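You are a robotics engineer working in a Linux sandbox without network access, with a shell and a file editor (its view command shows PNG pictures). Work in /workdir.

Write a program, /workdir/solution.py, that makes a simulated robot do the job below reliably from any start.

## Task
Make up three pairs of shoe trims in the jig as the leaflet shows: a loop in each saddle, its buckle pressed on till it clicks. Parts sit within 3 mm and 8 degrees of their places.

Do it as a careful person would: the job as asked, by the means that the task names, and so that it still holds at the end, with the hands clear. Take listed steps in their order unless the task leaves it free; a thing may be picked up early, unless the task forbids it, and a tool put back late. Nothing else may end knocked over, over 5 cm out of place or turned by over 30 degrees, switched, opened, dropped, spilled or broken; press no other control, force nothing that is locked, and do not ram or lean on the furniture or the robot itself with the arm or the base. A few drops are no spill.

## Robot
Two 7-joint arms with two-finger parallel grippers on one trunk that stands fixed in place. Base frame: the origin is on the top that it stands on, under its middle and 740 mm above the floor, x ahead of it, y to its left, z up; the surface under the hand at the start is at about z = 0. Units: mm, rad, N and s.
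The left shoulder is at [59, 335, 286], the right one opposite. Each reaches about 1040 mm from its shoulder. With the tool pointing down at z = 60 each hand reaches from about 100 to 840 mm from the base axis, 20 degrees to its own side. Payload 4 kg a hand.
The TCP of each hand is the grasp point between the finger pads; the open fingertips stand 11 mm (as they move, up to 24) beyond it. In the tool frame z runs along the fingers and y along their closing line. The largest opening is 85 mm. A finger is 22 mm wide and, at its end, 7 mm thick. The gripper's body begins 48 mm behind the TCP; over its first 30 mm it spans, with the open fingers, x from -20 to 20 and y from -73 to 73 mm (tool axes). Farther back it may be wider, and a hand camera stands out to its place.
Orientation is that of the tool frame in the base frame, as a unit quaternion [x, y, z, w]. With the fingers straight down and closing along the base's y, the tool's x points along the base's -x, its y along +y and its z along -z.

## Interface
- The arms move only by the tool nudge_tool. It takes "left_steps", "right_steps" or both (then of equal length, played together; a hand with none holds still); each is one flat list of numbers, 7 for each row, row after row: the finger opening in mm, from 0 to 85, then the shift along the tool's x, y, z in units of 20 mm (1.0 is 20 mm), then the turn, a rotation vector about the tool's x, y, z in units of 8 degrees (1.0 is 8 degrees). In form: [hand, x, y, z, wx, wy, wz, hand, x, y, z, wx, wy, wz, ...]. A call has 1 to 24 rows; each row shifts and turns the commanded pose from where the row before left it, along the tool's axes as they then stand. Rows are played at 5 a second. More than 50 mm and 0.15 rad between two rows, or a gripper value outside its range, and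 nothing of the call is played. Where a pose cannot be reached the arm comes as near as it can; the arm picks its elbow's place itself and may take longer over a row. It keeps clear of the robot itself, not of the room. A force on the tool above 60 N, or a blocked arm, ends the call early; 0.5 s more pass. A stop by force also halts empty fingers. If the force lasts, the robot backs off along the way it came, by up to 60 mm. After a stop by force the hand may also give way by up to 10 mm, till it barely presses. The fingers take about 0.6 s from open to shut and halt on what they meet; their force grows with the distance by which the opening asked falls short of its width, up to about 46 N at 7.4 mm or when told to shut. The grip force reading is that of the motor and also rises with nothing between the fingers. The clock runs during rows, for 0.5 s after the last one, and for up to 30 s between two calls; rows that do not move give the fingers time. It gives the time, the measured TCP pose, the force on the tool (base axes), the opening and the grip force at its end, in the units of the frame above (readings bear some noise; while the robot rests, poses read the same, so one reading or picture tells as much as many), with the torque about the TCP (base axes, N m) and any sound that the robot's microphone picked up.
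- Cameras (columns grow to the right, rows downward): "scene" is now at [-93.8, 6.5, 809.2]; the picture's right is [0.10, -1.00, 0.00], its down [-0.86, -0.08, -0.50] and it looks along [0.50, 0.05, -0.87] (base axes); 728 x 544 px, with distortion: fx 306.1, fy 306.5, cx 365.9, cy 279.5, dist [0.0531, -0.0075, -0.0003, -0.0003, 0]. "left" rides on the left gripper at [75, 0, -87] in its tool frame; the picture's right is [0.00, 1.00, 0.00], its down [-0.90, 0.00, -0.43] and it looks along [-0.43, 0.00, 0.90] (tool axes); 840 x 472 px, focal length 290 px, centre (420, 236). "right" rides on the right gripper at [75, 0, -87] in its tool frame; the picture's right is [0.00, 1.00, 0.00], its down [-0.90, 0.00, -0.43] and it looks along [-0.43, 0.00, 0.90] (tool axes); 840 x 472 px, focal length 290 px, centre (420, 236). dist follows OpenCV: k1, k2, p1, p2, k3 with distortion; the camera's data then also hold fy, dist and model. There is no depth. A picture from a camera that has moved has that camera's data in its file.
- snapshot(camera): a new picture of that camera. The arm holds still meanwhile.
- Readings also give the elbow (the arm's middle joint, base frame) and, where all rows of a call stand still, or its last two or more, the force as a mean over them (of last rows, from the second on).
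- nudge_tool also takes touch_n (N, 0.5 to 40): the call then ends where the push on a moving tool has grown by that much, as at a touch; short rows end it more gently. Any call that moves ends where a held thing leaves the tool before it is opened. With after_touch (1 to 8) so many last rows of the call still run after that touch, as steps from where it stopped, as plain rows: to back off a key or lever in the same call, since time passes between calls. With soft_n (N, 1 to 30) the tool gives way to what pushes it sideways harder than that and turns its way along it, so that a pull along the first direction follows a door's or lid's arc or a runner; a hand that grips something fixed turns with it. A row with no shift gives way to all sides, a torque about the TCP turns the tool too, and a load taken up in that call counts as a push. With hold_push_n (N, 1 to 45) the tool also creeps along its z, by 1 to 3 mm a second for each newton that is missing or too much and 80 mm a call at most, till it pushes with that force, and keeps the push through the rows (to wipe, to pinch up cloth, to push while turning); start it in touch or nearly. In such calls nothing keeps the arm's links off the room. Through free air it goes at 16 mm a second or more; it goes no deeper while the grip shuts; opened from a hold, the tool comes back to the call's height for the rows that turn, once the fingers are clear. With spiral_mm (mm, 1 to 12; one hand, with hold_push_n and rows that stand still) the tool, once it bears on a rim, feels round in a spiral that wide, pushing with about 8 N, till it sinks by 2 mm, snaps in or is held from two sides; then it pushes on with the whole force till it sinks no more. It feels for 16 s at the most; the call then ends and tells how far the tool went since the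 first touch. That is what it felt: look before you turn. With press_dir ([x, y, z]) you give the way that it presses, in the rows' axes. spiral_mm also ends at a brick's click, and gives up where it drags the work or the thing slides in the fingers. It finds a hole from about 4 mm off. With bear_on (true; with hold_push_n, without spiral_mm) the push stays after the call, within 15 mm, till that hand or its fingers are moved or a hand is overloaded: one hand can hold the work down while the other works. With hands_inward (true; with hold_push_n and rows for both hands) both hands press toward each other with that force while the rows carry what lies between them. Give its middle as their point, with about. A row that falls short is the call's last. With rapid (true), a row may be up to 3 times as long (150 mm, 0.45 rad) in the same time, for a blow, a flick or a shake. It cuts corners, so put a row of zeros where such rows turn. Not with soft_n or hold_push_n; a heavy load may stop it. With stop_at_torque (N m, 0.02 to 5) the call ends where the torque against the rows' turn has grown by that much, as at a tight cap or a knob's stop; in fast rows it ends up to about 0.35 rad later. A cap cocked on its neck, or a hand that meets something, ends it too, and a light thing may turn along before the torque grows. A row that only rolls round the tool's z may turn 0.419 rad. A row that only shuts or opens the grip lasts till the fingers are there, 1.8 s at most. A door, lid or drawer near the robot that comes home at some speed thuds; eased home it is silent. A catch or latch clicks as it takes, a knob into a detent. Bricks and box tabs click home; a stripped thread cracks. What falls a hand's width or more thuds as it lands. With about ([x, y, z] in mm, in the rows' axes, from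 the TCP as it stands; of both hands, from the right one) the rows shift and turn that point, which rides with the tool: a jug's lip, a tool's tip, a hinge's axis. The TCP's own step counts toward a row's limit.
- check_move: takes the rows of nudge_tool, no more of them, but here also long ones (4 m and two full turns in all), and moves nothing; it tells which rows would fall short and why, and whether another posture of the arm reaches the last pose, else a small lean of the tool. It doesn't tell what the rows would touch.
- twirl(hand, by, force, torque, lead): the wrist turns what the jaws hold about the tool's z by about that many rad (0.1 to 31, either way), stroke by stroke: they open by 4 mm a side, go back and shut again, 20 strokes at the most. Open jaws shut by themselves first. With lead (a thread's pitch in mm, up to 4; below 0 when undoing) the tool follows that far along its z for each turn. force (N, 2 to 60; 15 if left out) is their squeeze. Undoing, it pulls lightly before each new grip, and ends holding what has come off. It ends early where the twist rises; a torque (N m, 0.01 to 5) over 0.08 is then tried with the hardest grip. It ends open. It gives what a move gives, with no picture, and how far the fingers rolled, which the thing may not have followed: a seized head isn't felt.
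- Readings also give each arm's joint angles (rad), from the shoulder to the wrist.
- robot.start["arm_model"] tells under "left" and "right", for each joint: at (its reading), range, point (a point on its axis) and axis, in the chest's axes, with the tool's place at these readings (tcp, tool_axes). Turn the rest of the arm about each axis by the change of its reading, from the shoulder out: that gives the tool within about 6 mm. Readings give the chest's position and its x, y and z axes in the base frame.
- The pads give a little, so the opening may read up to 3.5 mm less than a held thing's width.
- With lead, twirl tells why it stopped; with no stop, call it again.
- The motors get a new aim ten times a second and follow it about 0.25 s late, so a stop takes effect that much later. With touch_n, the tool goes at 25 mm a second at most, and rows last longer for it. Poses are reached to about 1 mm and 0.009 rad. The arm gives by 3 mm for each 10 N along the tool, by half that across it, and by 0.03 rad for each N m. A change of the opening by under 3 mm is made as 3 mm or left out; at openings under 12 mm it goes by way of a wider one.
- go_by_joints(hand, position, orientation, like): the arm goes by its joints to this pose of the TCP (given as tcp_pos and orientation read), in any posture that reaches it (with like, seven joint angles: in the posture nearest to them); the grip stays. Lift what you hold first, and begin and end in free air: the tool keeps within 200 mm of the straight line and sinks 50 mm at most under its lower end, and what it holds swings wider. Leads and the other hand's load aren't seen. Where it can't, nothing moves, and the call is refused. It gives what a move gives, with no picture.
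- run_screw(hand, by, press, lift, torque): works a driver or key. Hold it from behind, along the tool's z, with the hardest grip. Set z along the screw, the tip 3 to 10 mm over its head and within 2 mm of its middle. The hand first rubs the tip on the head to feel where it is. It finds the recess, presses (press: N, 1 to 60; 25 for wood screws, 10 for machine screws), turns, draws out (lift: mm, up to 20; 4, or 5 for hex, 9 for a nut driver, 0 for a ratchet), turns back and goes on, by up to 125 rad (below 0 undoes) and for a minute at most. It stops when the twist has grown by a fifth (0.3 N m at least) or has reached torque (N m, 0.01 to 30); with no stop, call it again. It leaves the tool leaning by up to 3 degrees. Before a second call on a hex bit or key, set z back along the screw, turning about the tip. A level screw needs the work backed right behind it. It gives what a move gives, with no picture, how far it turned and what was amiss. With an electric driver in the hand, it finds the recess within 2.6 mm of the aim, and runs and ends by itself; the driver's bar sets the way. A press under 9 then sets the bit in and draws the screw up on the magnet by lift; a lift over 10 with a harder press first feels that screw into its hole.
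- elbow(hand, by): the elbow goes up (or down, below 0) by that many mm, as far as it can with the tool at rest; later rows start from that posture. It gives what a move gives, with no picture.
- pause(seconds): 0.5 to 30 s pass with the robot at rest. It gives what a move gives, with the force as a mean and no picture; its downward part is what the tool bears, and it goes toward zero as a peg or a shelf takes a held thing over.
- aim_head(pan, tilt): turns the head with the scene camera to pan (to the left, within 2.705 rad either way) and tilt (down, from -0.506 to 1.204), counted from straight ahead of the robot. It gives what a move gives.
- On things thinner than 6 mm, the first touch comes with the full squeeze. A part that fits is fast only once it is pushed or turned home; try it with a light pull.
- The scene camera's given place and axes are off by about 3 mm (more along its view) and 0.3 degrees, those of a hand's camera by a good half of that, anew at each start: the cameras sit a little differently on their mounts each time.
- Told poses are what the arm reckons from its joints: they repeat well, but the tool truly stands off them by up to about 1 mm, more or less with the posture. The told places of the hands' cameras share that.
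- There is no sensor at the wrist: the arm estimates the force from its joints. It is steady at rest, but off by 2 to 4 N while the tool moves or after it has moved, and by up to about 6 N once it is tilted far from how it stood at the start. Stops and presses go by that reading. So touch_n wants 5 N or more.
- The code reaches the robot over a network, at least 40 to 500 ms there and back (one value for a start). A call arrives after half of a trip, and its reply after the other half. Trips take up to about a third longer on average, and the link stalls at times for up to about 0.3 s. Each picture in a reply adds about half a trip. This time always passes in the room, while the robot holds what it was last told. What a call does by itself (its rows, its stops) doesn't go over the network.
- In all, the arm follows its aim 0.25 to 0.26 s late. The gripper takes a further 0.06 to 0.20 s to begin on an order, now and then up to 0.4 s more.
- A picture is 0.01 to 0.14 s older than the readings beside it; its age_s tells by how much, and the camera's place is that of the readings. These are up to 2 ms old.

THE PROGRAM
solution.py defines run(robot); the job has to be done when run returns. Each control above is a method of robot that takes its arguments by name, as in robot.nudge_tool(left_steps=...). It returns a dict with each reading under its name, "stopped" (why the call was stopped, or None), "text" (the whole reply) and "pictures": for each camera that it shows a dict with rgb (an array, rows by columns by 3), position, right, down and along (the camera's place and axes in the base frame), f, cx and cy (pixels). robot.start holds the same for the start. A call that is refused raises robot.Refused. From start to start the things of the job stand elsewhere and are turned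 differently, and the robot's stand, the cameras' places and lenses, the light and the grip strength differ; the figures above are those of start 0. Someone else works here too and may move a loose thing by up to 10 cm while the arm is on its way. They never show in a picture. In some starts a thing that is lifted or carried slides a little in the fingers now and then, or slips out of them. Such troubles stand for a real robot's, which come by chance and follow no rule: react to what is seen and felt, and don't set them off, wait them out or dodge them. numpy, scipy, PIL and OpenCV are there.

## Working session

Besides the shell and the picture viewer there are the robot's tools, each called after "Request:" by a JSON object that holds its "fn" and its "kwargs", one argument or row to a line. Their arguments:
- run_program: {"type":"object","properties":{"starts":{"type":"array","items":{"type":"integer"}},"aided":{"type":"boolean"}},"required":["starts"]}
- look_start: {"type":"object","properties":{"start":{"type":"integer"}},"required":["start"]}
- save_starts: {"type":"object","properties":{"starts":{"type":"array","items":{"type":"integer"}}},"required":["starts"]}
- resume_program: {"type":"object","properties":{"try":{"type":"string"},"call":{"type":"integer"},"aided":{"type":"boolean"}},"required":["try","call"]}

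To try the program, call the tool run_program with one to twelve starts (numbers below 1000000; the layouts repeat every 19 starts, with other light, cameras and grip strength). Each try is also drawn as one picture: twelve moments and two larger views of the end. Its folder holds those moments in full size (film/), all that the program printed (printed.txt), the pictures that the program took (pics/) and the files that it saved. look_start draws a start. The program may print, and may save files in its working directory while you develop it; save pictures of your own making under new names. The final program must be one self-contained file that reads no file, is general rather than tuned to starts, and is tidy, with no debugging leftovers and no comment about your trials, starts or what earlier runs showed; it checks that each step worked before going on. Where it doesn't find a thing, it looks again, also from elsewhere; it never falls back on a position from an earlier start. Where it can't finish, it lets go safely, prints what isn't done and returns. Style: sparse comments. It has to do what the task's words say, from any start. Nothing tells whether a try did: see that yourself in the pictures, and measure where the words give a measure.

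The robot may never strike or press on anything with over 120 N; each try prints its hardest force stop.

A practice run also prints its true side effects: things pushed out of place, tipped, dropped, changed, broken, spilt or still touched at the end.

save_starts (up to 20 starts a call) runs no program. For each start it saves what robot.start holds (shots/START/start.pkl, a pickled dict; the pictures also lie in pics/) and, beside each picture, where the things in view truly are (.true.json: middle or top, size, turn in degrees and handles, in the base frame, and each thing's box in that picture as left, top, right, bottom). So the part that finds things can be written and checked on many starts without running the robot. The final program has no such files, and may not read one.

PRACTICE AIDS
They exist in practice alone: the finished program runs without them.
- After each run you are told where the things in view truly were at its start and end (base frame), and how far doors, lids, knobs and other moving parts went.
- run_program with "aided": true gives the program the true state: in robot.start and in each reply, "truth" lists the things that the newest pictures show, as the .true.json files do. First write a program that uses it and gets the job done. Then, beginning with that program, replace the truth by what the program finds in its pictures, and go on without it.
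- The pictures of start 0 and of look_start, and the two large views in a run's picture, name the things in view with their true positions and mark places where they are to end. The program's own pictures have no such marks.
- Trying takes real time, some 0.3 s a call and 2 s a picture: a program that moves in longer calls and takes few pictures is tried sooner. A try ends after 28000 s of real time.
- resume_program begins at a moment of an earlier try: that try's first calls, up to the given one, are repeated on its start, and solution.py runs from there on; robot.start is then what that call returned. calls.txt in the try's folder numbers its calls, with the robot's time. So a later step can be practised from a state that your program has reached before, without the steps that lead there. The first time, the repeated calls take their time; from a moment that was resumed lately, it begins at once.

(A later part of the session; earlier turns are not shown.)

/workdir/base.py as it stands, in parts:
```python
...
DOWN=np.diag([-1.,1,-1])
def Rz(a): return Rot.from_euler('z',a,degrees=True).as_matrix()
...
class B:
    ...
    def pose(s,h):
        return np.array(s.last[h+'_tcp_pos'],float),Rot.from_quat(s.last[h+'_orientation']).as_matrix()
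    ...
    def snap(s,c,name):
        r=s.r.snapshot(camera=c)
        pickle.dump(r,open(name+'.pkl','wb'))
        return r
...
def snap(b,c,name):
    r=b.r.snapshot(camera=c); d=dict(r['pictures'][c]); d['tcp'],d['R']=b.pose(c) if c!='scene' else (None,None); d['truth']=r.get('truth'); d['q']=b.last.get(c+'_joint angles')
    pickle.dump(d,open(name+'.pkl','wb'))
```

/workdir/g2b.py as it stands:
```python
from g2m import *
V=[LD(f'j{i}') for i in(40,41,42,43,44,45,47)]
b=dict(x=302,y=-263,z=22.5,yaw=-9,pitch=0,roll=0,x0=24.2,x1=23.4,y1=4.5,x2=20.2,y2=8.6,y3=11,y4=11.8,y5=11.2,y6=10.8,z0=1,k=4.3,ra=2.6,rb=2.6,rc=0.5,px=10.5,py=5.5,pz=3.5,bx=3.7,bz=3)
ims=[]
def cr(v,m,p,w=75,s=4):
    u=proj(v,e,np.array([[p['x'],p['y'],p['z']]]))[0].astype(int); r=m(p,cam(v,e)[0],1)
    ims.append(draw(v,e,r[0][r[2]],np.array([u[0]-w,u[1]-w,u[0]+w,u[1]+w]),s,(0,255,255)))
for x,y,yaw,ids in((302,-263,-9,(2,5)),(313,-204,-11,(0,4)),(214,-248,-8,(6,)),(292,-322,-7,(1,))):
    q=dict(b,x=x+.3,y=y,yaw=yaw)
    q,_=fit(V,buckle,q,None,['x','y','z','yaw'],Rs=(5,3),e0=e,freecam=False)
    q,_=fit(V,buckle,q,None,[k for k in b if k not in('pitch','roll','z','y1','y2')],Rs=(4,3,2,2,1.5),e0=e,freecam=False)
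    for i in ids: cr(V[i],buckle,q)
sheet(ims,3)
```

```bash
cd /workdir && sed -n '150,400p' /tmp/all.txt | grep -v pronged | cut -c1-140; python -c "
import pickle
p,e=pickle.load(open('jig0.pkl','rb'));print({k:round(float(v),2) for k,v in p.items()},e)"; cat g2.py | tail -20; cat g2b.py | tail -12
```

```text
   leaflet [578.0, 13.0, 133.0] [420.0, 193.0, 265.0] -88.0 0 [0.0, 265.0] 
   gauge peg [355.0, 516.0, 45.0] [16.0, 16.0, 30.0] -90.0 0 [30.0, 60.0] 
   buckle rest [299.0, -156.0, 9.0] [160.0, 190.0, 18.0] -65.0 0 [0.0, 18.0] 
--- 9 [377.4, 262.8, 344.9] [449.9, -93.3, 288.0] [0.131, 1.201] [0.0, 0.2, 285.8] [-104.6    7.2  800. ] 299.0 289.6 (472, 840, 3)
   slotted loop [284.0, 382.0, 9.0] [66.0, 29.0, 12.0] -146.0 6 [0.0, 18.0] 
   slotted loop [131.0, 253.0, 6.0] [66.0, 29.0, 12.0] -79.0 0 [0.0, 12.0] 
   slotted loop [264.0, 174.0, 6.0] [66.0, 29.0, 12.0] -167.0 0 [0.0, 12.0] 
   slotted loop [369.0, 119.0, 12.0] [66.0, 29.0, 12.0] 118.0 12 [-1.0, 25.0] 
   slotted loop [375.0, 357.0, 15.0] [66.0, 29.0, 12.0] 55.0 18 [-1.0, 31.0] 
   slotted loop [399.0, 262.0, 12.0] [66.0, 29.0, 12.0] 8.0 13 [0.0, 24.0] 
   leaflet [548.0, -22.0, 133.0] [420.0, 193.0, 265.0] -84.0 0 [0.0, 265.0] 
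   loop rest [311.0, 279.0, 9.0] [160.0, 190.0, 18.0] -87.0 0 [0.0, 18.0] 
   gauge peg [305.0, 466.0, 45.0] [16.0, 16.0, 30.0] -90.0 0 [30.0, 60.0] 
   wide hole punch [255.0, 466.0, 34.0] [14.0, 14.0, 57.0] -90.0 0 [5.0, 62.0] 
--- 10 [421.6, 183.7, 259.2] [405.6, -217.4, 350.4] [0.065, 1.201] [-0.1, 0.0, 285.8] [-104.2    3.6  800. ] 377.4 289.6 (472, 840, 3)
   slotted loop [301.0, 282.0, 24.0] [66.0, 29.0, 12.0] 26.0 0 [18.0, 30.0] 
   slotted loop [426.0, 207.0, 6.0] [66.0, 29.0, 12.0] 72.0 0 [0.0, 12.0] 
   slotted loop [167.0, 367.0, 6.0] [66.0, 29.0, 12.0] 29.0 0 [0.0, 12.0] 
   slotted loop [173.0, 119.0, 6.0] [66.0, 29.0, 12.0] -98.0 0 [0.0, 12.0] 
   slotted loop [332.0, 366.0, 10.0] [66.0, 29.0, 12.0] -179.0 15 [0.0, 20.0] 
   slotted loop [323.0, -68.0, 15.0] [66.0, 29.0, 12.0] 84.0 6 [6.0, 24.0] 
   leaflet [580.0, 68.0, 133.0] [420.0, 193.0, 265.0] -94.0 0 [0.0, 265.0] 
   loop rest [311.0, 278.0, 9.0] [160.0, 190.0, 18.0] -92.0 0 [0.0, 18.0] 
   gauge peg [355.0, 466.0, 45.0] [16.0, 16.0, 30.0] -90.0 0 [30.0, 60.0] 
   buckle rest [257.0, -204.0, 9.0] [160.0, 190.0, 18.0] -67.0 0 [0.0, 18.0] 
--- 11 [432.8, 155.4, 277.5] [458.9, -291.8, 279.3] [0.36, 1.201] [0.1, -0.1, 285.8] [-107.7   19.7  799.9] 353.8 289.6 (472, 840, 3)
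   slotted loop [166.0, 39.0, 6.0] [66.0, 29.0, 12.0] -140.0 0 [0.0, 12.0] 
   slotted loop [176.0, 125.0, 6.0] [66.0, 29.0, 12.0] -116.0 0 [0.0, 12.0] 
   slotted loop [289.0, 385.0, 6.0] [66.0, 29.0, 12.0] -19.0 0 [0.0, 12.0] 
   slotted loop [385.0, 149.0, 14.0] [66.0, 29.0, 12.0] 7.0 8 [3.0, 25.0] 
   slotted loop [397.0, 384.0, 6.0] [66.0, 29.0, 12.0] 158.0 0 [0.0, 12.0] 
   slotted loop [303.0, 298.0, 18.0] [66.0, 29.0, 12.0] -175.0 26 [6.0, 30.0] 
   leaflet [571.0, 119.0, 133.0] [420.0, 193.0, 265.0] -92.0 0 [0.0, 265.0] 
   loop rest [312.0, 263.0, 9.0] [160.0, 190.0, 18.0] -88.0 0 [0.0, 18.0] 
   buckle rest [239.0, -164.0, 9.0] [160.0, 190.0, 18.0] -112.0 0 [0.0, 18.0] 
   gauge peg [355.0, 466.0, 45.0] [16.0, 16.0, 30.0] -90.0 0 [30.0, 60.0] 
--- 12 [375.8, 19.8, 276.4] [440.0, -320.0, 279.6] [-0.237, 1.197] [-0.0, -0.1, 285.7] [-105.5  -13.2  800.1] 376.6 289.6 (472, 840, 3)
   slotted loop [227.0, 302.0, 6.0] [66.0, 29.0, 12.0] 114.0 0 [0.0, 12.0] 
   slotted loop [134.0, 148.0, 20.0] [66.0, 29.0, 12.0] 17.0 7 [10.0, 30.0] 
   slotted loop [217.0, 207.0, 16.0] [66.0, 29.0, 12.0] 95.0 7 [6.0, 26.0] 
   slotted loop [420.0, -77.0, 12.0] [66.0, 29.0, 12.0] 104.0 12 [-1.0, 25.0] 
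   slotted loop [245.0, 76.0, 11.0] [66.0, 29.0, 12.0] 3.0 21 [0.0, 22.0] 
   slotted loop [300.0, 213.0, 12.0] [66.0, 29.0, 12.0] -145.0 14 [0.0, 25.0] 
   leaflet [609.0, 21.0, 133.0] [420.0, 193.0, 265.0] -91.0 0 [0.0, 265.0] 
   buckle rest [238.0, -285.0, 9.0] [160.0, 190.0, 18.0] -73.0 0 [0.0, 18.0] 
   loop rest [201.0, 158.0, 9.0] [160.0, 190.0, 18.0] -87.0 0 [0.0, 18.0] 
   gauge peg [355.0, 366.0, 45.0] [16.0, 16.0, 30.0] -90.0 0 [30.0, 60.0] 
--- 13 [542.5, -20.5, 297.5] [67.4, -805.4, 270.2] [-0.812, 1.201] [0.1, -0.2, 285.6] [-121.6  -40.5  799.9] 285.5 289.6 (472, 840, 3)
   slotted loop [413.0, -313.0, 13.0] [66.0, 29.0, 12.0] -107.0 12 [0.0, 26.0] 
   slotted loop [395.0, -124.0, 6.0] [66.0, 29.0, 12.0] 108.0 0 [0.0, 12.0] 
   slotted loop [134.0, -398.0, 6.0] [66.0, 29.0, 12.0] 7.0 0 [0.0, 12.0] 
   slotted loop [319.0, -190.0, 13.0] [66.0, 29.0, 12.0] -1.0 35 [0.0, 26.0] 
   slotted loop [144.0, -114.0, 6.0] [66.0, 29.0, 12.0] -124.0 0 [0.0, 12.0] 
   slotted loop [254.0, -120.0, 16.0] [66.0, 29.0, 12.0] 83.0 6 [6.0, 25.0] 
   leather swatch [123.0, -950.0, 19.0] [102.0, 50.0, 3.0] -90.0 0 [17.0, 20.0] 
   leaflet [575.0, -254.0, 133.0] [420.0, 193.0, 265.0] -86.0 0 [0.0, 265.0] 
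   leather swatch [201.0, -950.0, 19.0] [141.0, 50.0, 3.0] -90.0 0 [17.0, 20.0] 
   gauge peg [355.0, 116.0, 45.0] [16.0, 16.0, 30.0] -90.0 0 [30.0, 60.0] 
--- 14 [404.6, 219.4, 345.4] [437.1, -143.2, 293.6] [0.047, 1.112] [0.0, -0.0, 285.8] [-97.9   3.  805.1] 287.7 289.6 (472, 840, 3)
   slotted loop [245.0, 174.0, 16.0] [66.0, 29.0, 12.0] 89.0 8 [6.0, 27.0] 
   slotted loop [178.0, 243.0, 9.0] [66.0, 29.0, 12.0] 142.0 7 [0.0, 18.0] 
   slotted loop [407.0, 351.0, 6.0] [66.0, 29.0, 12.0] -155.0 0 [0.0, 12.0] 
   slotted loop [235.0, 363.0, 6.0] [66.0, 29.0, 12.0] -130.0 0 [0.0, 12.0] 
   slotted loop [191.0, 15.0, 12.0] [66.0, 29.0, 12.0] -124.0 12 [-1.0, 25.0] 
   slotted loop [399.0, 114.0, 11.0] [66.0, 29.0, 12.0] -41.0 10 [0.0, 22.0] 
   leaflet [569.0, 15.0, 133.0] [420.0, 193.0, 265.0] -96.0 0 [0.0, 265.0] 
   loop rest [305.0, 220.0, 9.0] [160.0, 190.0, 18.0] -90.0 0 [0.0, 18.0] 
   gauge peg [355.0, 416.0, 45.0] [16.0, 16.0, 30.0] -90.0 0 [30.0, 60.0] 
   buckle rest [239.0, -231.0, 9.0] [160.0, 190.0, 18.0] -113.0 0 [0.0, 18.0] 
--- 15 [486.0, 244.4, 256.1] [437.3, -141.8, 250.3] [0.131, 1.098] [0.2, 0.0, 285.9] [-97.4   8.2 806. ] 284.1 289.6 (472, 840, 3)
   slotted loop [432.0, 225.0, 6.0] [66.0, 29.0, 12.0] -64.0 0 [0.0, 12.0] 
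   slotted loop [360.0, 429.0, 9.0] [66.0, 29.0, 12.0] 146.0 13 [0.0, 18.0] 
   slotted loop [185.0, 52.0, 12.0] [66.0, 29.0, 12.0] 38.0 12 [-1.0, 25.0] 
   slotted loop [165.0, 185.0, 6.0] [66.0, 29.0, 12.0] -17.0 0 [0.0, 12.0] 
   slotted loop [423.0, 308.0, 6.0] [66.0, 29.0, 12.0] 96.0 0 [0.0, 12.0] 
   slotted loop [169.0, 342.0, 6.0] [66.0, 29.0, 12.0] -137.0 0 [0.0, 12.0] 
   leaflet [598.0, 40.0, 133.0] [420.0, 193.0, 265.0] -92.0 0 [0.0, 265.0] 
   buckle rest [284.0, -144.0, 9.0] [160.0, 190.0, 18.0] -92.0 0 [0.0, 18.0] 
   loop rest [305.0, 320.0, 9.0] [160.0, 190.0, 18.0] -90.0 0 [0.0, 18.0] 
   gauge peg [355.0, 516.0, 45.0] [16.0, 16.0, 30.0] -90.0 0 [30.0, 60.0] 
--- 16 [513.1, 367.8, 258.8] [372.9, -50.2, 293.0] [0.129, 1.089] [-0.0, 0.1, 285.9] [-96.7   8.2 806.6] 290.2 289.6 (472, 840, 3)
   slotted loop [355.0, 362.0, 6.0] [66.0, 29.0, 12.0] 139.0 0 [0.0, 12.0] 
   slotted loop [143.0, 393.0, 6.0] [66.0, 29.0, 12.0] -14.0 0 [0.0, 12.0] 
   slotted loop [127.0, 251.0, 6.0] [66.0, 29.0, 12.0] 70.0 0 [0.0, 12.0] 
   slotted loop [367.0, 232.0, 9.0] [66.0, 29.0, 12.0] 86.0 12 [0.0, 18.0] 
   slotted loop [278.0, 333.0, 15.0] [66.0, 29.0, 12.0] 103.0 6 [6.0, 25.0] 
   slotted loop [196.0, 268.0, 16.0] [66.0, 29.0, 12.0] 114.0 7 [6.0, 26.0] 
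   leaflet [522.0, 20.0, 133.0] [420.0, 193.0, 265.0] -84.0 0 [0.0, 265.0] 
   gauge peg [305.0, 466.0, 45.0] [16.0, 16.0, 30.0] -90.0 0 [30.0, 60.0] 
   fine hole punch [305.0, 510.0, 34.0] [14.0, 14.0, 57.0] -90.0 0 [5.0, 62.0] 
   wide hole punch [255.0, 466.0, 34.0] [14.0, 14.0, 57.0] -90.0 0 [5.0, 62.0] 
--- 17 [457.4, 44.9, 270.8] [451.9, -302.2, 305.7] [0.168, 1.066] [-0.1, -0.0, 285.7] [-95.6  10.9 808.1] 331.7 289.6 (472, 840, 3)
   slotted loop [168.0, 172.0, 6.0] [66.0, 29.0, 12.0] 79.0 0 [0.0, 12.0] 
   slotted loop [307.0, 240.0, 18.0] [66.0, 29.0, 12.0] -23.0 11 [5.0, 31.0] 
   slotted loop [365.0, 337.0, 9.0] [66.0, 29.0, 12.0] -116.0 12 [0.0, 18.0] 
   slotted loop [415.0, -14.0, 13.0] [66.0, 29.0, 12.0] 89.0 34 [0.0, 26.0] 
   slotted loop [449.0, 289.0, 6.0] [66.0, 29.0, 12.0] 1.0 0 [0.0, 12.0] 
   slotted loop [220.0, 290.0, 15.0] [66.0, 29.0, 12.0] 68.0 5 [5.0, 24.0] 
   leaflet [579.0, -88.0, 133.0] [420.0, 193.0, 265.0] -97.0 0 [0.0, 265.0] 
   loop rest [305.0, 223.0, 9.0] [160.0, 190.0, 18.0] -90.0 0 [0.0, 18.0] 
   buckle rest [244.0, -213.0, 9.0] [160.0, 190.0, 18.0] -114.0 0 [0.0, 18.0] 
   gauge peg [355.0, 416.0, 45.0] [16.0, 16.0, 30.0] -90.0 0 [30.0, 60.0] 
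--- 18 [380.1, 258.5, 353.4] [443.0, -123.9, 309.7] [0.347, 1.201] [0.0, 0.0, 285.8] [-107.4   19.1  800. ] 292.6 289.6 (472, 840, 3)
   slotted loop [341.0, 292.0, 24.0] [66.0, 29.0, 12.0] 151.0 0 [18.0, 30.0] 
   slotted loop [167.0, 394.0, 6.0] [66.0, 29.0, 12.0] -42.0 0 [0.0, 12.0] 
   slotted loop [427.0, 322.0, 6.0] [66.0, 29.0, 12.0] 98.0 0 [0.0, 12.0] 
   slotted loop [376.0, 212.0, 13.0] [66.0, 29.0, 12.0] -3.0 31 [0.0, 25.0] 
   slotted loop [250.0, 477.0, 6.0] [66.0, 29.0, 12.0] -78.0 0 [0.0, 12.0] 
   slotted loop [347.0, -10.0, 12.0] [66.0, 29.0, 12.0] 158.0 12 [-1.0, 25.0] 
   leaflet [580.0, 127.0, 133.0] [420.0, 193.0, 265.0] -86.0 0 [0.0, 265.0] 
   loop rest [305.0, 320.0, 9.0] [160.0, 190.0, 18.0] -90.0 0 [0.0, 18.0] 
   buckle rest [240.0, -157.0, 9.0] [160.0, 190.0, 18.0] -79.0 0 [0.0, 18.0] 
   gauge peg [355.0, 516.0, 45.0] [16.0, 16.0, 30.0] -90.0 0 [30.0, 60.0] 
{'x': 311.4, 'y': 0.24, 'yaw': 0.02, 'px': 88.06, 'py': 64.09, 'xo': 37.4, 'xi': 35.24, 'yo': 19.1, 'yi': 16.95, 'zt': 32.99, 'xs': 25.37, 'zf': 25.66, 'ys': 9.85, 'xp': 33.38, 'yp': 15.1, 'xh': 10.95, 'zh': 34.06, 'xl': 22.06, 'zl': 30.17, 'yu': 8.8, 'bx0': -105.88, 'bx1': 82.49, 'by': 99.68, 'bz': 11.2, 'lx0': -102.58, 'lx1': -86.49, 'ly': 60.01, 'lz': 12.52} [-2.38419584 -0.77688769  0.5525744   0.40672137  0.39807515  0.1290508
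 -0.30079485]
p=dict(x=274,y=214,z=24,yaw=145,pitch=0,roll=0,a=8,b=0.5,w=14.5,xe=31,ze=-4,re=2,xh=7.5,hx=1.3,hy=1.3)
p,_=fit(V,loop,p,None,['x','y','yaw'],Rs=(5,),e0=e,freecam=False)
p,_=fit(V,loop,p,None,['x','y','z','yaw','a','b','w','xe','ze','re','xh','hx','hy'],Rs=(3,2,1.5),e0=e,freecam=False)
ims=[]
def cr(v,m,p,w=75,s=4):
    u=proj(v,e,np.array([[p['x'],p['y'],p['z']]]))[0].astype(int); r=m(p,cam(v,e)[0],1)
    ims.append(draw(v,e,r[0][r[2]],np.array([u[0]-w,u[1]-w,u[0]+w,u[1]+w]),s,(0,255,255)))
for i in(0,2,3): cr(V[i],loop,p,100,3)
V=[LD(f'j{i}') for i in(20,21,22)]
p2=dict(p,x=368,y=330,z=6,yaw=0)
p2,_=fit(V,loop,p2,None,['x','y','z','yaw','a','b','w','xe','ze','re','xh','hx','hy'],Rs=(3,2,1.5),e0=e,freecam=False)
V=[LD(f'j{i}') for i in(40,41,42,43,44,45,46,47)]
b=dict(x=302,y=-263,z=22.5,yaw=-9,pitch=0,roll=0,x0=25.2,x1=24.2,y1=4.5,x2=20.8,y2=8.6,y3=11,y4=11.7,y5=11.2,y6=10.8,z0=1,k=4.3,ra=2.75,rb=2.75,rc=0.5,px=11,py=5.5,pz=3,bx=3.5,bz=2.5)
b,_=fit(V,buckle,b,None,['x','y','z','yaw'],Rs=(5,),e0=e,freecam=False)
b,_=fit(V,buckle,b,None,[k for k in b if k not in('pitch','roll','z','y1','y2')],Rs=(4,3,2,2,1.5),e0=e,freecam=False)
for i in(2,5,6): cr(V[i],buckle,b)
b2=dict(b,x=313,y=-204,yaw=-11)
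b2,_=fit(V,buckle,b2,None,['x','y','z','yaw'],Rs=(5,),e0=e,freecam=False)
b2,_=fit(V,buckle,b2,None,[k for k in b if k not in('pitch','roll','z','y1','y2')],Rs=(4,3,2,2,1.5),e0=e,freecam=False)
sheet(ims,3)
V=[LD(f'j{i}') for i in(40,41,42,43,44,45,47)]
b=dict(x=302,y=-263,z=22.5,yaw=-9,pitch=0,roll=0,x0=24.2,x1=23.4,y1=4.5,x2=20.2,y2=8.6,y3=11,y4=11.8,y5=11.2,y6=10.8,z0=1,k=4.3,ra=2.6,rb=2.6,rc=0.5,px=10.5,py=5.5,pz=3.5,bx=3.7,bz=3)
ims=[]
def cr(v,m,p,w=75,s=4):
    u=proj(v,e,np.array([[p['x'],p['y'],p['z']]]))[0].astype(int); r=m(p,cam(v,e)[0],1)
    ims.append(draw(v,e,r[0][r[2]],np.array([u[0]-w,u[1]-w,u[0]+w,u[1]+w]),s,(0,255,255)))
for x,y,yaw,ids in((302,-263,-9,(2,5)),(313,-204,-11,(0,4)),(214,-248,-8,(6,)),(292,-322,-7,(1,))):
    q=dict(b,x=x+.3,y=y,yaw=yaw)
    q,_=fit(V,buckle,q,None,['x','y','z','yaw'],Rs=(5,3),e0=e,freecam=False)
    q,_=fit(V,buckle,q,None,[k for k in b if k not in('pitch','roll','z','y1','y2')],Rs=(4,3,2,2,1.5),e0=e,freecam=False)
    for i in ids: cr(V[i],buckle,q)
sheet(ims,3)
```

View /workdir/start0/pics/000_scene.png

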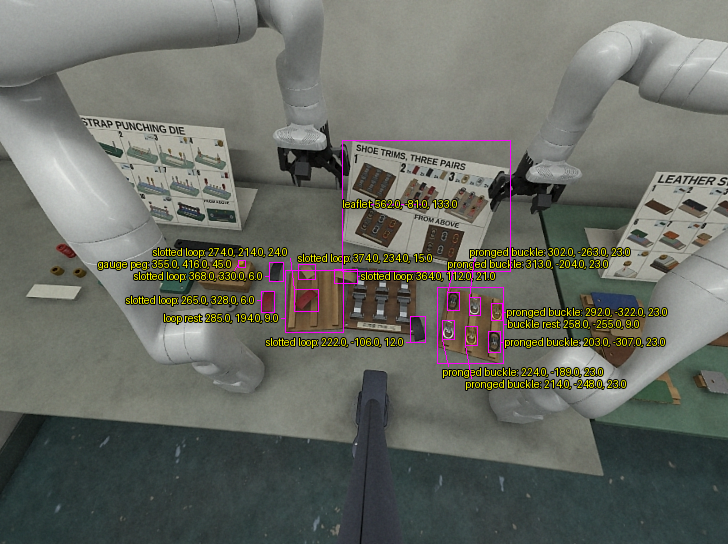

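View /workdir/start0/pics/000_left.png

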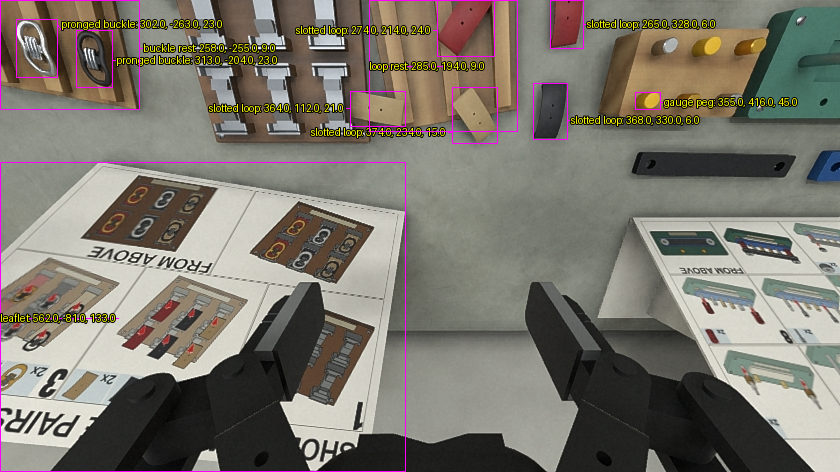

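```bash
cd /workdir && sed -n '48,64p' runs/006_start0/calls.txt | cut -c1-220; cat ex4.py; cat ex5.py; cat runs/008_start0/printed.txt | cut -c1-200 | head -30
```

```text
48 45.5 s nudge_tool
49 45.5 s snapshot
50 46.9 s nudge_tool
51 47.0 s snapshot
52 48.1 s nudge_tool
53 48.2 s snapshot
54 50.0 s nudge_tool
55 50.9 s nudge_tool
56 51.6 s nudge_tool
57 51.8 s snapshot
58 52.6 s nudge_tool
59 53.4 s nudge_tool
60 54.2 s nudge_tool
61 55.0 s nudge_tool
62 55.8 s nudge_tool
63 56.6 s nudge_tool
64 56.7 s snapshot
def run(robot):
    b=B(robot)
    def st(tag,h='left'):
        p,R=b.pose(h); print(tag,p,np.degrees(Rot.from_matrix(R@DOWN.T).as_rotvec()).round(2),'F',b.last[h+'_ft_force'],'w',b.last[h+'_grip_width'],b.last[h+'_grasp_force'],b.last['time'],b.last['stopped'],{k:v for k,v in b.last.items() if not k.startswith(('left','right','chest','head','time','text','stopped','pictures','truth'))})
    def raw(tag,rows,**kw):
        b.last=robot.nudge_tool(left_steps=[float(x) for r in rows for x in r],**kw); st(tag)
    b.go('right',[350,-400,300],DOWN)
    jgo(b,'left',[380,280,200],Rz(-30)@DOWN)
    b.go('left',[368.6,330.1,60],DOWN,g=45); st('a')
    for i in range(3): raw('zero',[[45,0,0,0,0,0,0]])
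    for i in range(5): raw('+.2',[[45,0.01,0,0,0,0,0]])
    for i in range(5): raw('-.2',[[45,-0.01,0,0,0,0,0]])
    for i in range(2): raw('+1y',[[45,0,0.05,0,0,0,0]]); raw('-1y',[[45,0,-0.05,0,0,0,0]])
    b.last=robot.pause(seconds=1); st('pause')
    raw('down',[[45,0,0,.5,0,0,0]]); raw('up',[[45,0,0,-.5,0,0,0]]); raw('down',[[45,0,0,.5,0,0,0]]); raw('up',[[45,0,0,-.5,0,0,0]])
    for i in range(3): b.go('left',[368.6,330.1,60],DOWN)
    b.go('left',[368.6,330.1,26],DOWN); b.go('left',[368.6,330.1,26],DOWN); snap(b,'left','g0')
    b.go('left',[368.6,330.1,26],DOWN,g=0); st('grip'); snap(b,'left','g1')
    b.go('left',[368.6,330.1,100],DOWN); st('lift'); snap(b,'left','g2')
    b.go('left',[355.4,0.2,100],DOWN); b.go('left',[355.4,0.2,64],DOWN); b.go('left',[355.4,0.2,64],DOWN); snap(b,'left','g3')
    b.go('left',[355.4,0.2,48],DOWN,step=2,touch_n=6); st('placed'); snap(b,'left','g4')
    b.go('left',b.pose('left')[0],g=40); b.go('left',[355.4,0.2,75],DOWN); snap(b,'left','g5')
    b.go('left',[330,-100,100],DOWN); jgo(b,'left',[313,-204,90],Rz(-11)@DOWN)
    b.go('left',[313,-203.7,45],Rz(-10.8)@DOWN); b.go('left',[313,-203.7,45],Rz(-10.8)@DOWN); snap(b,'left','g6')
    b.go('left',[313,-203.7,45],Rz(-10.8)@DOWN,g=0); st('grip'); snap(b,'left','g7')
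    b.go('left',[313,-203.7,90]); snap(b,'left','g8')
    b.go('left',[355.4,0.2,90],DOWN);  b.go('left',[355.4,0.2,67],DOWN); b.go('left',[355.4,0.2,67],DOWN); snap(b,'left','g9')
    for i in range(14):
        raw('push',[[0,0,0,0.05,0,0,0]]); 
        if i in(5,9,13): snap(b,'left',f'p{i}')
    print(b.last['text'])
    b.go('left',b.pose('left')[0],g=40); b.go('left',[355.4,0.2,85],DOWN); snap(b,'left','g10')
    b.go('left',[355.4,0.2,72],DOWN,g=0); 
    for i in range(18):
        raw('press',[[0,0,0,0.05,0,0,0]])
        if 'click' in b.last['text']: print(b.last['text'])
    b.go('left',[355.4,0.2,85],DOWN,g=60); snap(b,'left','g11')
def run(robot):
    b=B(robot); print(list(robot.start))
    def st(tag,h='left'):
        p,R=b.pose(h); print(tag,p,'F',b.last[h+'_ft_force'],'w',b.last[h+'_grip_width'],b.last['time'],[l for l in b.last['text'].split('\n') if not l.startswith(('left_','right_','chest','head pan','time','left joints'))])
    def raw(tag,rows,**kw):
        b.last=robot.nudge_tool(left_steps=[float(x) for r in rows for x in r],**kw); st(tag)
    g=0
    st('s')
    for f in (8,15,22,30,38,45):
        raw(f'hold{f}',[[g,0,0,0,0,0,0]]*8,hold_push_n=f)
    raw('up',[[g,0,0,-.5,0,0,0]]*2)
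    raw('down',[[g,0,0,.1,0,0,0]]*15,touch_n=30)
    raw('up',[[g,0,0,-.5,0,0,0]]*2)
['stopped', 'text', 'time', 'left_tcp_pos', 'left_orientation', 'left_ft_force', 'left_torque', 'left_grip_width', 'left_grasp_force', 'left_joint angles', 'left_elbow', 'right_tcp_pos', 'right_orient
s [3.554e+02 1.000e-01 6.200e+01] F [1.4, -1.6, -1.0] w 28.9 55.8 []
hold8 [355.7  -0.5  61.4] F [-0.7, 1.3, 9.8] w 28.9 58.0 []
hold15 [356.   -0.7  61.1] F [-1.7, 2.8, 15.7] w 28.9 60.2 []
hold22 [356.1  -0.9  59.8] F [-3.7, 4.5, 22.6] w 28.9 62.4 ['heard: snap']
hold30 [356.2  -0.7  59.4] F [-4.1, 6.4, 30.7] w 28.9 64.6 []
hold38 [356.1  -0.8  59.1] F [-5.2, 7.6, 36.1] w 28.9 66.8 []
hold45 [356.2  -0.7  59. ] F [-6.6, 9.5, 43.5] w 28.9 69.0 []
up [355.9  -0.6  59.3] F [0.8, 1.6, 3.6] w 28.9 70.0 []
down [355.8  -0.7  59.3] F [-0.7, 0.9, -0.6] w 28.9 72.3 ["stopped in row 8 (left hand): the force on the tool changed by as much as was asked; the commanded pose now lies on the row's line, as far al
up [356.3  -0.4  79.1] F [0.3, -1.7, -3.2] w 28.9 73.3 []
```

```bash
cd /workdir && cat > /tmp/cs.py <<'E'
import pickle,numpy as np,cv2
from PIL import Image,ImageDraw
ims=[]
for i in range(19):
    s=pickle.load(open(f'shots/{i}/start.pkl','rb')); v=s['pictures']['scene']
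    C=np.stack([v['right'],v['down'],v['along']],1)
    xs=np.arange(620,40,-2.5); ys=np.arange(600,-600,-2.5)-(250 if i==13 else 0)
    X=np.stack(np.meshgrid(xs,ys,indexing='ij')+(np.full((len(xs),len(ys)),10.),),-1)
    q=(X-v['position'])@C; a=q[...,:2]/q[...,2:]; r2=(a**2).sum(-1,keepdims=True); d=v['dist']; a=a*(1+d[0]*r2+d[1]*r2**2)
    im=cv2.remap(v['rgb'],(v['cx']+v['f']*a[...,0]).astype('f4'),(v['cy']+v['fy']*a[...,1]).astype('f4'),cv2.INTER_CUBIC)
    im=Image.fromarray(im); ImageDraw.Draw(im).text((2,2),str(i),fill=(255,255,0)); ims.append(im)
w,h=ims[0].size; W=Image.new('RGB',(w*4,h*5))
for k,i in enumerate(ims): W.paste(i,(k%4*w,k//4*h))
W.save('v/a.png')
E
python /tmp/cs.py
```

```text
(no output)
```

View /workdir/v/a.png

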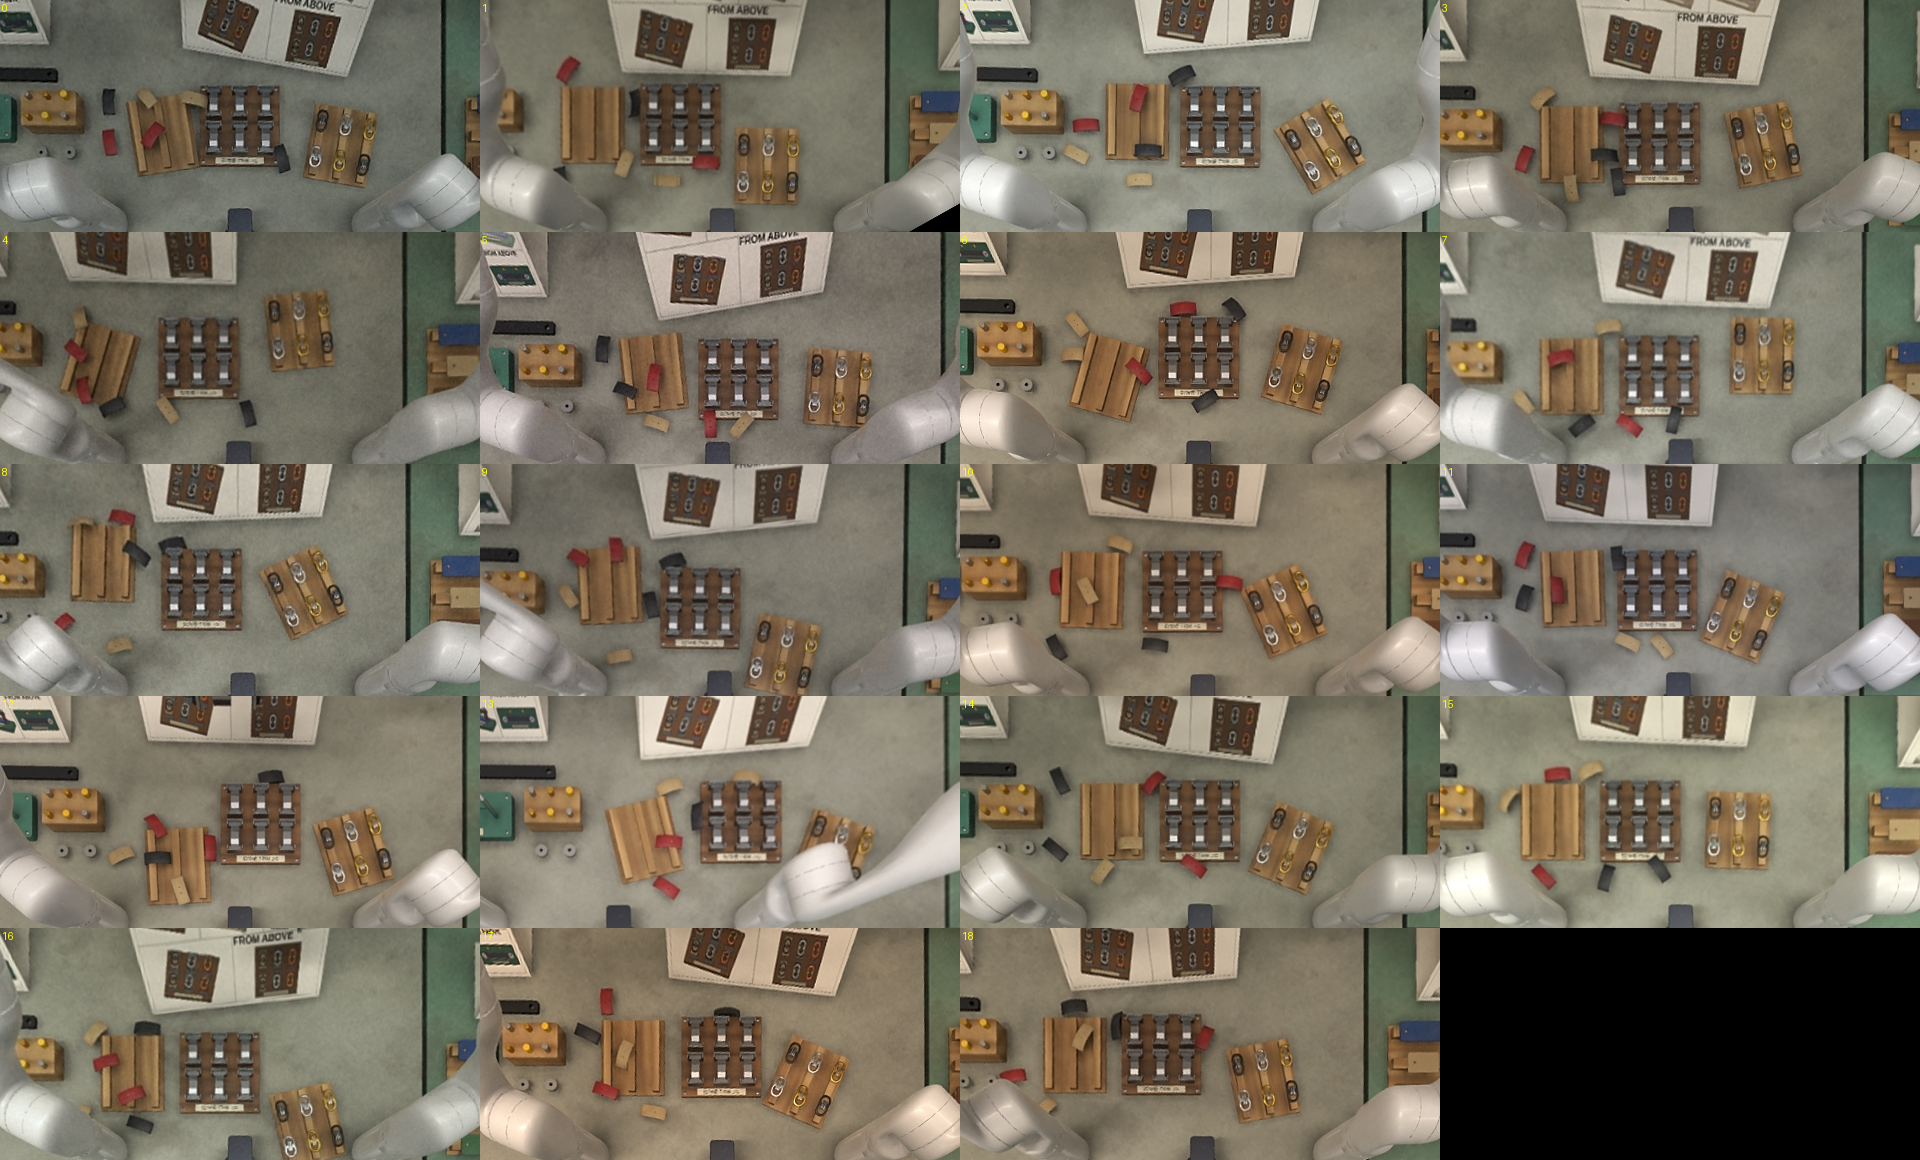

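```bash
cd /workdir && cat > ex7.py <<'E'
def run(robot):
    b=B(robot)
    def st(tag,h='left'):
        p,R=b.pose(h); print(tag,'%.1f %.1f %.1f'%tuple(p),'F',b.last[h+'_ft_force'],'w',b.last[h+'_grip_width'],b.last.get('heard',''),(b.last['stopped'] or '')[:20])
    def raw(tag,rows,**kw):
        b.last=robot.nudge_tool(left_steps=[float(x) for r in rows for x in r],**kw); st(tag)
    def jg(p,R=DOWN):
        b.last=robot.go_by_joints(hand='left',position=p,orientation=[float(x) for x in Rot.from_matrix(R).as_quat()],like=b.last['left_joint angles'])
    g=0
    st('s')
    for dx,dy,yaw in [(0,0,0),(.7,0,0),(-.7,0,0),(0,.7,0),(0,-.7,0),(1.4,0,0),(-1.4,0,0),(0,1.4,0),(0,-1.4,0),(2.2,0,0),(-2.2,0,0),(0,2.2,0),(0,-2.2,0),(0,0,5),(3.2,0,0),(0,3.2,0),(0,0,0)]:
        jg([355.4+dx,0.2+dy,80],Rz(yaw)@DOWN); st(f'== {dx} {dy} {yaw}')
        raw(' down',[[g,0,0,.5,0,0,0]])
        raw(' touch',[[g,0,0,.05,0,0,0]]*14,touch_n=5)
        raw(' hold',[[g,0,0,0,0,0,0]]*6,hold_push_n=9)
        b.last=robot.nudge_tool(left_steps=[0,0,0,-.9,0,0,0])
    snap(b,'left','t0')
E
cat base.py ex7.py > solution.py
```

```text
(no output)
```

Request:
{"fn": "resume_program", "kwargs": {
  "try": "006_start0",
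  "call": 56,
  "aided": true
}}

```text
start 0: the program ran to its end; ended at 177 s after 86 calls; force stops 0; side effects: tj buckle black1 is still touched; tj loop black1 is still touched; picture: runs/010_start0/film.png
truly, at the start (base frame, mm): slotted loop middle [364.0, 112.0, 21.0], turned -100.0 degrees; slotted loop middle [374.0, 234.0, 15.0], turned -141.0 degrees; slotted loop middle [222.0, -106.0, 12.0], turned 19.0 degrees; slotted loop middle [368.0, 330.0, 6.0], turned 0.0 degrees; slotted loop middle [274.0, 214.0, 24.0], turned 145.0 degrees; slotted loop middle [265.0, 328.0, 6.0], turned -172.0 degrees; pronged buckle middle [203.0, -307.0, 23.0], turned -12.0 degrees; pronged buckle middle [313.0, -204.0, 23.0], turned -11.0 degrees; pronged buckle middle [224.0, -189.0, 23.0], turned -10.0 degrees; pronged buckle middle [302.0, -263.0, 23.0], turned -9.0 degrees; pronged buckle middle [214.0, -248.0, 23.0], turned -8.0 degrees; pronged buckle middle [292.0, -322.0, 23.0], turned -7.0 degrees; leaflet middle [562.0, -81.0, 133.0], turned -100.0 degrees; buckle rest middle [258.0, -255.0, 9.0], turned -100.0 degrees; loop rest middle [285.0, 194.0, 9.0], turned -81.0 degrees; gauge peg middle [355.0, 416.0, 45.0], turned -90.0 degrees
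truly, at the end (base frame, mm): slotted loop middle [364.0, 112.0, 21.0], turned -100.0 degrees; slotted loop middle [374.0, 234.0, 15.0], turned -141.0 degrees; slotted loop middle [222.0, -106.0, 12.0], turned 19.0 degrees; slotted loop middle [354.0, 1.0, 44.0], turned 0.0 degrees; slotted loop middle [274.0, 214.0, 24.0], turned 145.0 degrees; slotted loop middle [265.0, 328.0, 6.0], turned -172.0 degrees; pronged buckle middle [203.0, -307.0, 23.0], turned -12.0 degrees; pronged buckle middle [354.0, 1.0, 52.0], turned 0.0 degrees; pronged buckle middle [224.0, -189.0, 23.0], turned -10.0 degrees; pronged buckle middle [302.0, -263.0, 23.0], turned -9.0 degrees; pronged buckle middle [214.0, -248.0, 23.0], turned -8.0 degrees; pronged buckle middle [292.0, -322.0, 23.0], turned -7.0 degrees; leaflet middle [562.0, -81.0, 133.0], turned -100.0 degrees; loop rest middle [285.0, 194.0, 9.0], turned -81.0 degrees; buckle rest middle [258.0, -255.0, 9.0], turned -100.0 degrees; leather swatch middle [357.0, -650.0, 19.0], turned -90.0 degrees
8.9  
== -1.4 0 0 353.5 0.5 80.2 F [-1.8, 0.0, -1.0] w 28.9  
 down 354.2 0.3 70.1 F [-0.6, 0.2, -0.6] w 28.9  
 touch 354.5 -0.2 62.6 F [-0.6, -0.1, 0.9] w 28.9  stopped in row 12 (l
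 hold 355.1 -0.6 60.2 F [-1.3, 1.3, 9.7] w 28.9  
== 0 1.4 0 354.9 1.1 79.8 F [-0.1, -0.9, -2.2] w 28.9  
 down 355.4 1.5 70.0 F [1.9, -0.7, -1.8] w 28.9  
 touch 356.1 0.8 62.1 F [-0.2, -1.8, -2.2] w 28.9  stopped in row 11 (l
 hold 356.1 -0.0 59.9 F [0.6, -2.3, 7.9] w 28.9  
== 0 -1.4 0 355.5 -1.7 79.9 F [0.5, -0.3, 0.2] w 28.9  
 down 354.5 -0.9 69.4 F [0.2, 0.2, 1.2] w 28.9  
 touch 355.3 -1.0 60.1 F [0.0, -0.9, 0.8] w 28.9  stopped in row 14 (l
 hold 355.6 -1.0 59.8 F [-1.6, 1.9, 10.6] w 28.9  
== 2.2 0 0 357.9 -0.5 80.0 F [1.4, -1.3, -2.1] w 28.9  
 down 357.5 0.1 70.1 F [1.6, -2.1, -0.5] w 28.9  
 touch 358.1 -0.2 62.1 F [1.3, -0.8, -1.2] w 28.9  stopped in row 13 (l
 hold 358.6 -0.3 60.3 F [-0.1, 0.6, 9.4] w 28.9  
== -2.2 0 0 352.5 -0.0 79.5 F [1.9, 0.4, -2.7] w 28.9  
 down 353.3 0.4 69.5 F [1.3, 2.2, -2.2] w 28.9  
 touch 353.6 -0.1 61.1 F [2.1, 1.7, -1.4] w 28.9  stopped in row 13 (l
 hold 354.1 -0.4 60.9 F [0.9, 3.7, 9.4] w 28.9  
== 0 2.2 0 355.2 2.4 80.0 F [-0.9, -0.4, -0.8] w 28.9  
 down 355.0 3.1 69.6 F [0.4, -1.1, -0.2] w 28.9  
 touch 355.9 1.4 61.4 F [0.4, 1.0, 0.5] w 28.9  stopped in row 13 (l
 hold 356.0 1.5 60.7 F [-0.4, 2.0, 9.0] w 28.9  
== 0 -2.2 0 354.8 -1.7 80.0 F [-0.2, 1.9, -0.5] w 28.9  
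 down 355.0 -1.9 70.3 F [0.0, 0.3, 0.2] w 28.9  
 touch 355.5 -1.6 61.2 F [-1.7, -0.2, -0.3] w 28.9  stopped in row 13 (l
 hold 355.9 -2.0 60.3 F [-2.8, 1.3, 9.5] w 28.9  
== 0 0 5 355.3 0.6 79.4 F [-0.4, -0.9, -2.1] w 28.9  
 down 355.6 0.9 69.6 F [0.0, -2.1, -0.8] w 28.9  
 touch 355.3 -0.3 61.0 F [0.4, -0.3, 0.7] w 28.9  stopped in row 12 (l
 hold 355.8 -0.7 60.0 F [-1.0, -0.8, 8.0] w 28.9  
== 3.2 0 0 358.9 0.4 80.4 F [-1.1, -1.2, -1.6] w 28.9  
 down 358.2 0.6 69.8 F [-0.4, -0.3, -2.0] w 28.9  
 touch 358.8 0.1 61.2 F [0.0, 0.0, -0.8] w 28.9  stopped in row 12 (l
 hold 359.3 -0.5 60.4 F [0.2, 1.2, 9.5] w 28.9  
== 0 3.2 0 354.8 3.3 79.9 F [-0.8, 1.8, -1.9] w 28.9  
 down 355.2 3.9 70.0 F [-0.6, 1.3, -2.3] w 28.9  
 touch 355.2 2.8 61.5 F [-0.5, -1.9, 0.8] w 28.9  stopped in row 11 (l
 hold 355.6 2.5 60.2 F [-3.8, 0.1, 10.2] w 28.9  
== 0 0 0 355.0 -0.5 79.7 F [-1.3, -0.1, -1.2] w 28.9  
 down 355.1 0.7 69.6 F [-1.6, 0.3, -0.1] w 28.9  
 touch 355.5 -0.1 61.3 F [-2.5, -0.2, 0.6] w 28.9  stopped in row 11 (l
 hold 356.5 -0.8 59.2 F [-2.4, 1.2, 9.6] w 28.9
```

```bash
cd /workdir && head -24 runs/010_start0/printed.txt; grep -c snap runs/010_start0/printed.txt
```

```text
s 355.4 -0.0 66.9 F [1.9, -1.5, 0.0] w 28.9  
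== 0 0 0 355.0 0.2 79.9 F [0.5, 0.9, -1.0] w 28.9  
 down 355.1 0.6 69.8 F [0.1, -1.0, -0.8] w 28.9  
 touch 355.5 0.1 61.7 F [-0.5, -1.4, -0.1] w 28.9  stopped in row 10 (l
 hold 355.9 -0.1 61.5 F [-0.5, -0.7, 7.5] w 28.9  
== 0.7 0 0 355.7 0.3 80.6 F [-0.5, -1.9, -2.0] w 28.9  
 down 355.7 0.9 69.6 F [-0.8, -2.1, -1.0] w 28.9  
 touch 356.4 -0.1 61.0 F [-1.3, -1.9, 0.2] w 28.9  stopped in row 11 (l
 hold 356.5 -0.1 60.3 F [-1.0, 1.0, 8.6] w 28.9  
== -0.7 0 0 354.3 0.1 80.1 F [0.2, 0.3, -0.8] w 28.9  
 down 354.5 0.8 69.2 F [-0.9, 0.0, -1.6] w 28.9  
 touch 354.9 -0.4 62.5 F [-1.2, 1.6, -0.4] w 28.9  stopped in row 11 (l
 hold 356.7 0.1 60.2 F [-1.1, 1.8, 7.0] w 28.9  
== 0 0.7 0 356.2 1.3 80.2 F [-1.2, -0.6, -1.7] w 28.9  
 down 354.8 0.9 70.0 F [-0.5, -0.3, -1.0] w 28.9  
 touch 355.3 0.5 61.0 F [0.1, -0.6, 1.2] w 28.9  stopped in row 12 (l
 hold 356.0 0.3 60.0 F [-1.7, 0.8, 10.5] w 28.9  
== 0 -0.7 0 355.0 -0.3 79.8 F [-0.2, -1.0, -1.8] w 28.9  
 down 355.1 -0.6 69.6 F [0.4, -0.5, -0.4] w 28.9  
 touch 355.7 -0.4 60.5 F [-1.1, 0.3, 0.7] w 28.9  stopped in row 13 (l
 hold 356.1 -0.5 60.1 F [-1.1, 2.5, 10.0] w 28.9  
== 1.4 0 0 356.9 -0.3 80.6 F [-0.9, -0.2, -1.5] w 28.9  
 down 356.5 1.0 69.8 F [0.7, -0.4, -0.5] w 28.9  
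 touch 357.0 -0.0 62.8 F [-0.6, -0.5, -0.4] w 28.9  stopped in row 12 (l
0
```

```bash
cd /workdir && cat > ex7.py <<'E'
def run(robot):
    b=B(robot)
    def st(tag,h='left'):
        p,R=b.pose(h); print(tag,'%.1f %.1f %.1f'%tuple(p),'F',b.last[h+'_ft_force'],'w',b.last[h+'_grip_width'],b.last.get('heard',''),(b.last['stopped'] or '')[:20])
    def raw(tag,rows,**kw):
        b.last=robot.nudge_tool(left_steps=[float(x) for r in rows for x in r],**kw); st(tag)
    def jg(p,R=DOWN):
        b.last=robot.go_by_joints(hand='left',position=p,orientation=[float(x) for x in Rot.from_matrix(R).as_quat()],like=b.last['left_joint angles'])
    def tr():
        t=robot.snapshot(camera='left')['truth']; t=t['things'] if isinstance(t,dict) else t
        print('   ',[(x['name'][8:12],x['centre'],x['yaw'],x['tilt']) for x in t if abs(x['centre'][0]-355)<15 and abs(x['centre'][1])<15])
    g=0
    st('s'); tr()
    for dx,dy,yaw in [(3.2,0,0),(0,3.2,0),(-2.4,0,0),(0,-2.4,0),(1.6,0,0),(0,1.6,0),(-1.6,0,0),(0,-1.6,0),(0,0,0)]:
        jg([355.4+dx,0.2+dy,80],Rz(yaw)@DOWN); st(f'== {dx} {dy} {yaw}')
        raw(' down',[[g,0,0,.5,0,0,0]])
        raw(' touch',[[g,0,0,.05,0,0,0]]*14,touch_n=5)
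        raw(' hold',[[g,0,0,0,0,0,0]]*6,hold_push_n=8); tr()
        raw(' up',[[0,0,0,-.9,0,0,0]]); tr()
E
cat base.py ex7.py > solution.py
```

```text
(no output)
```

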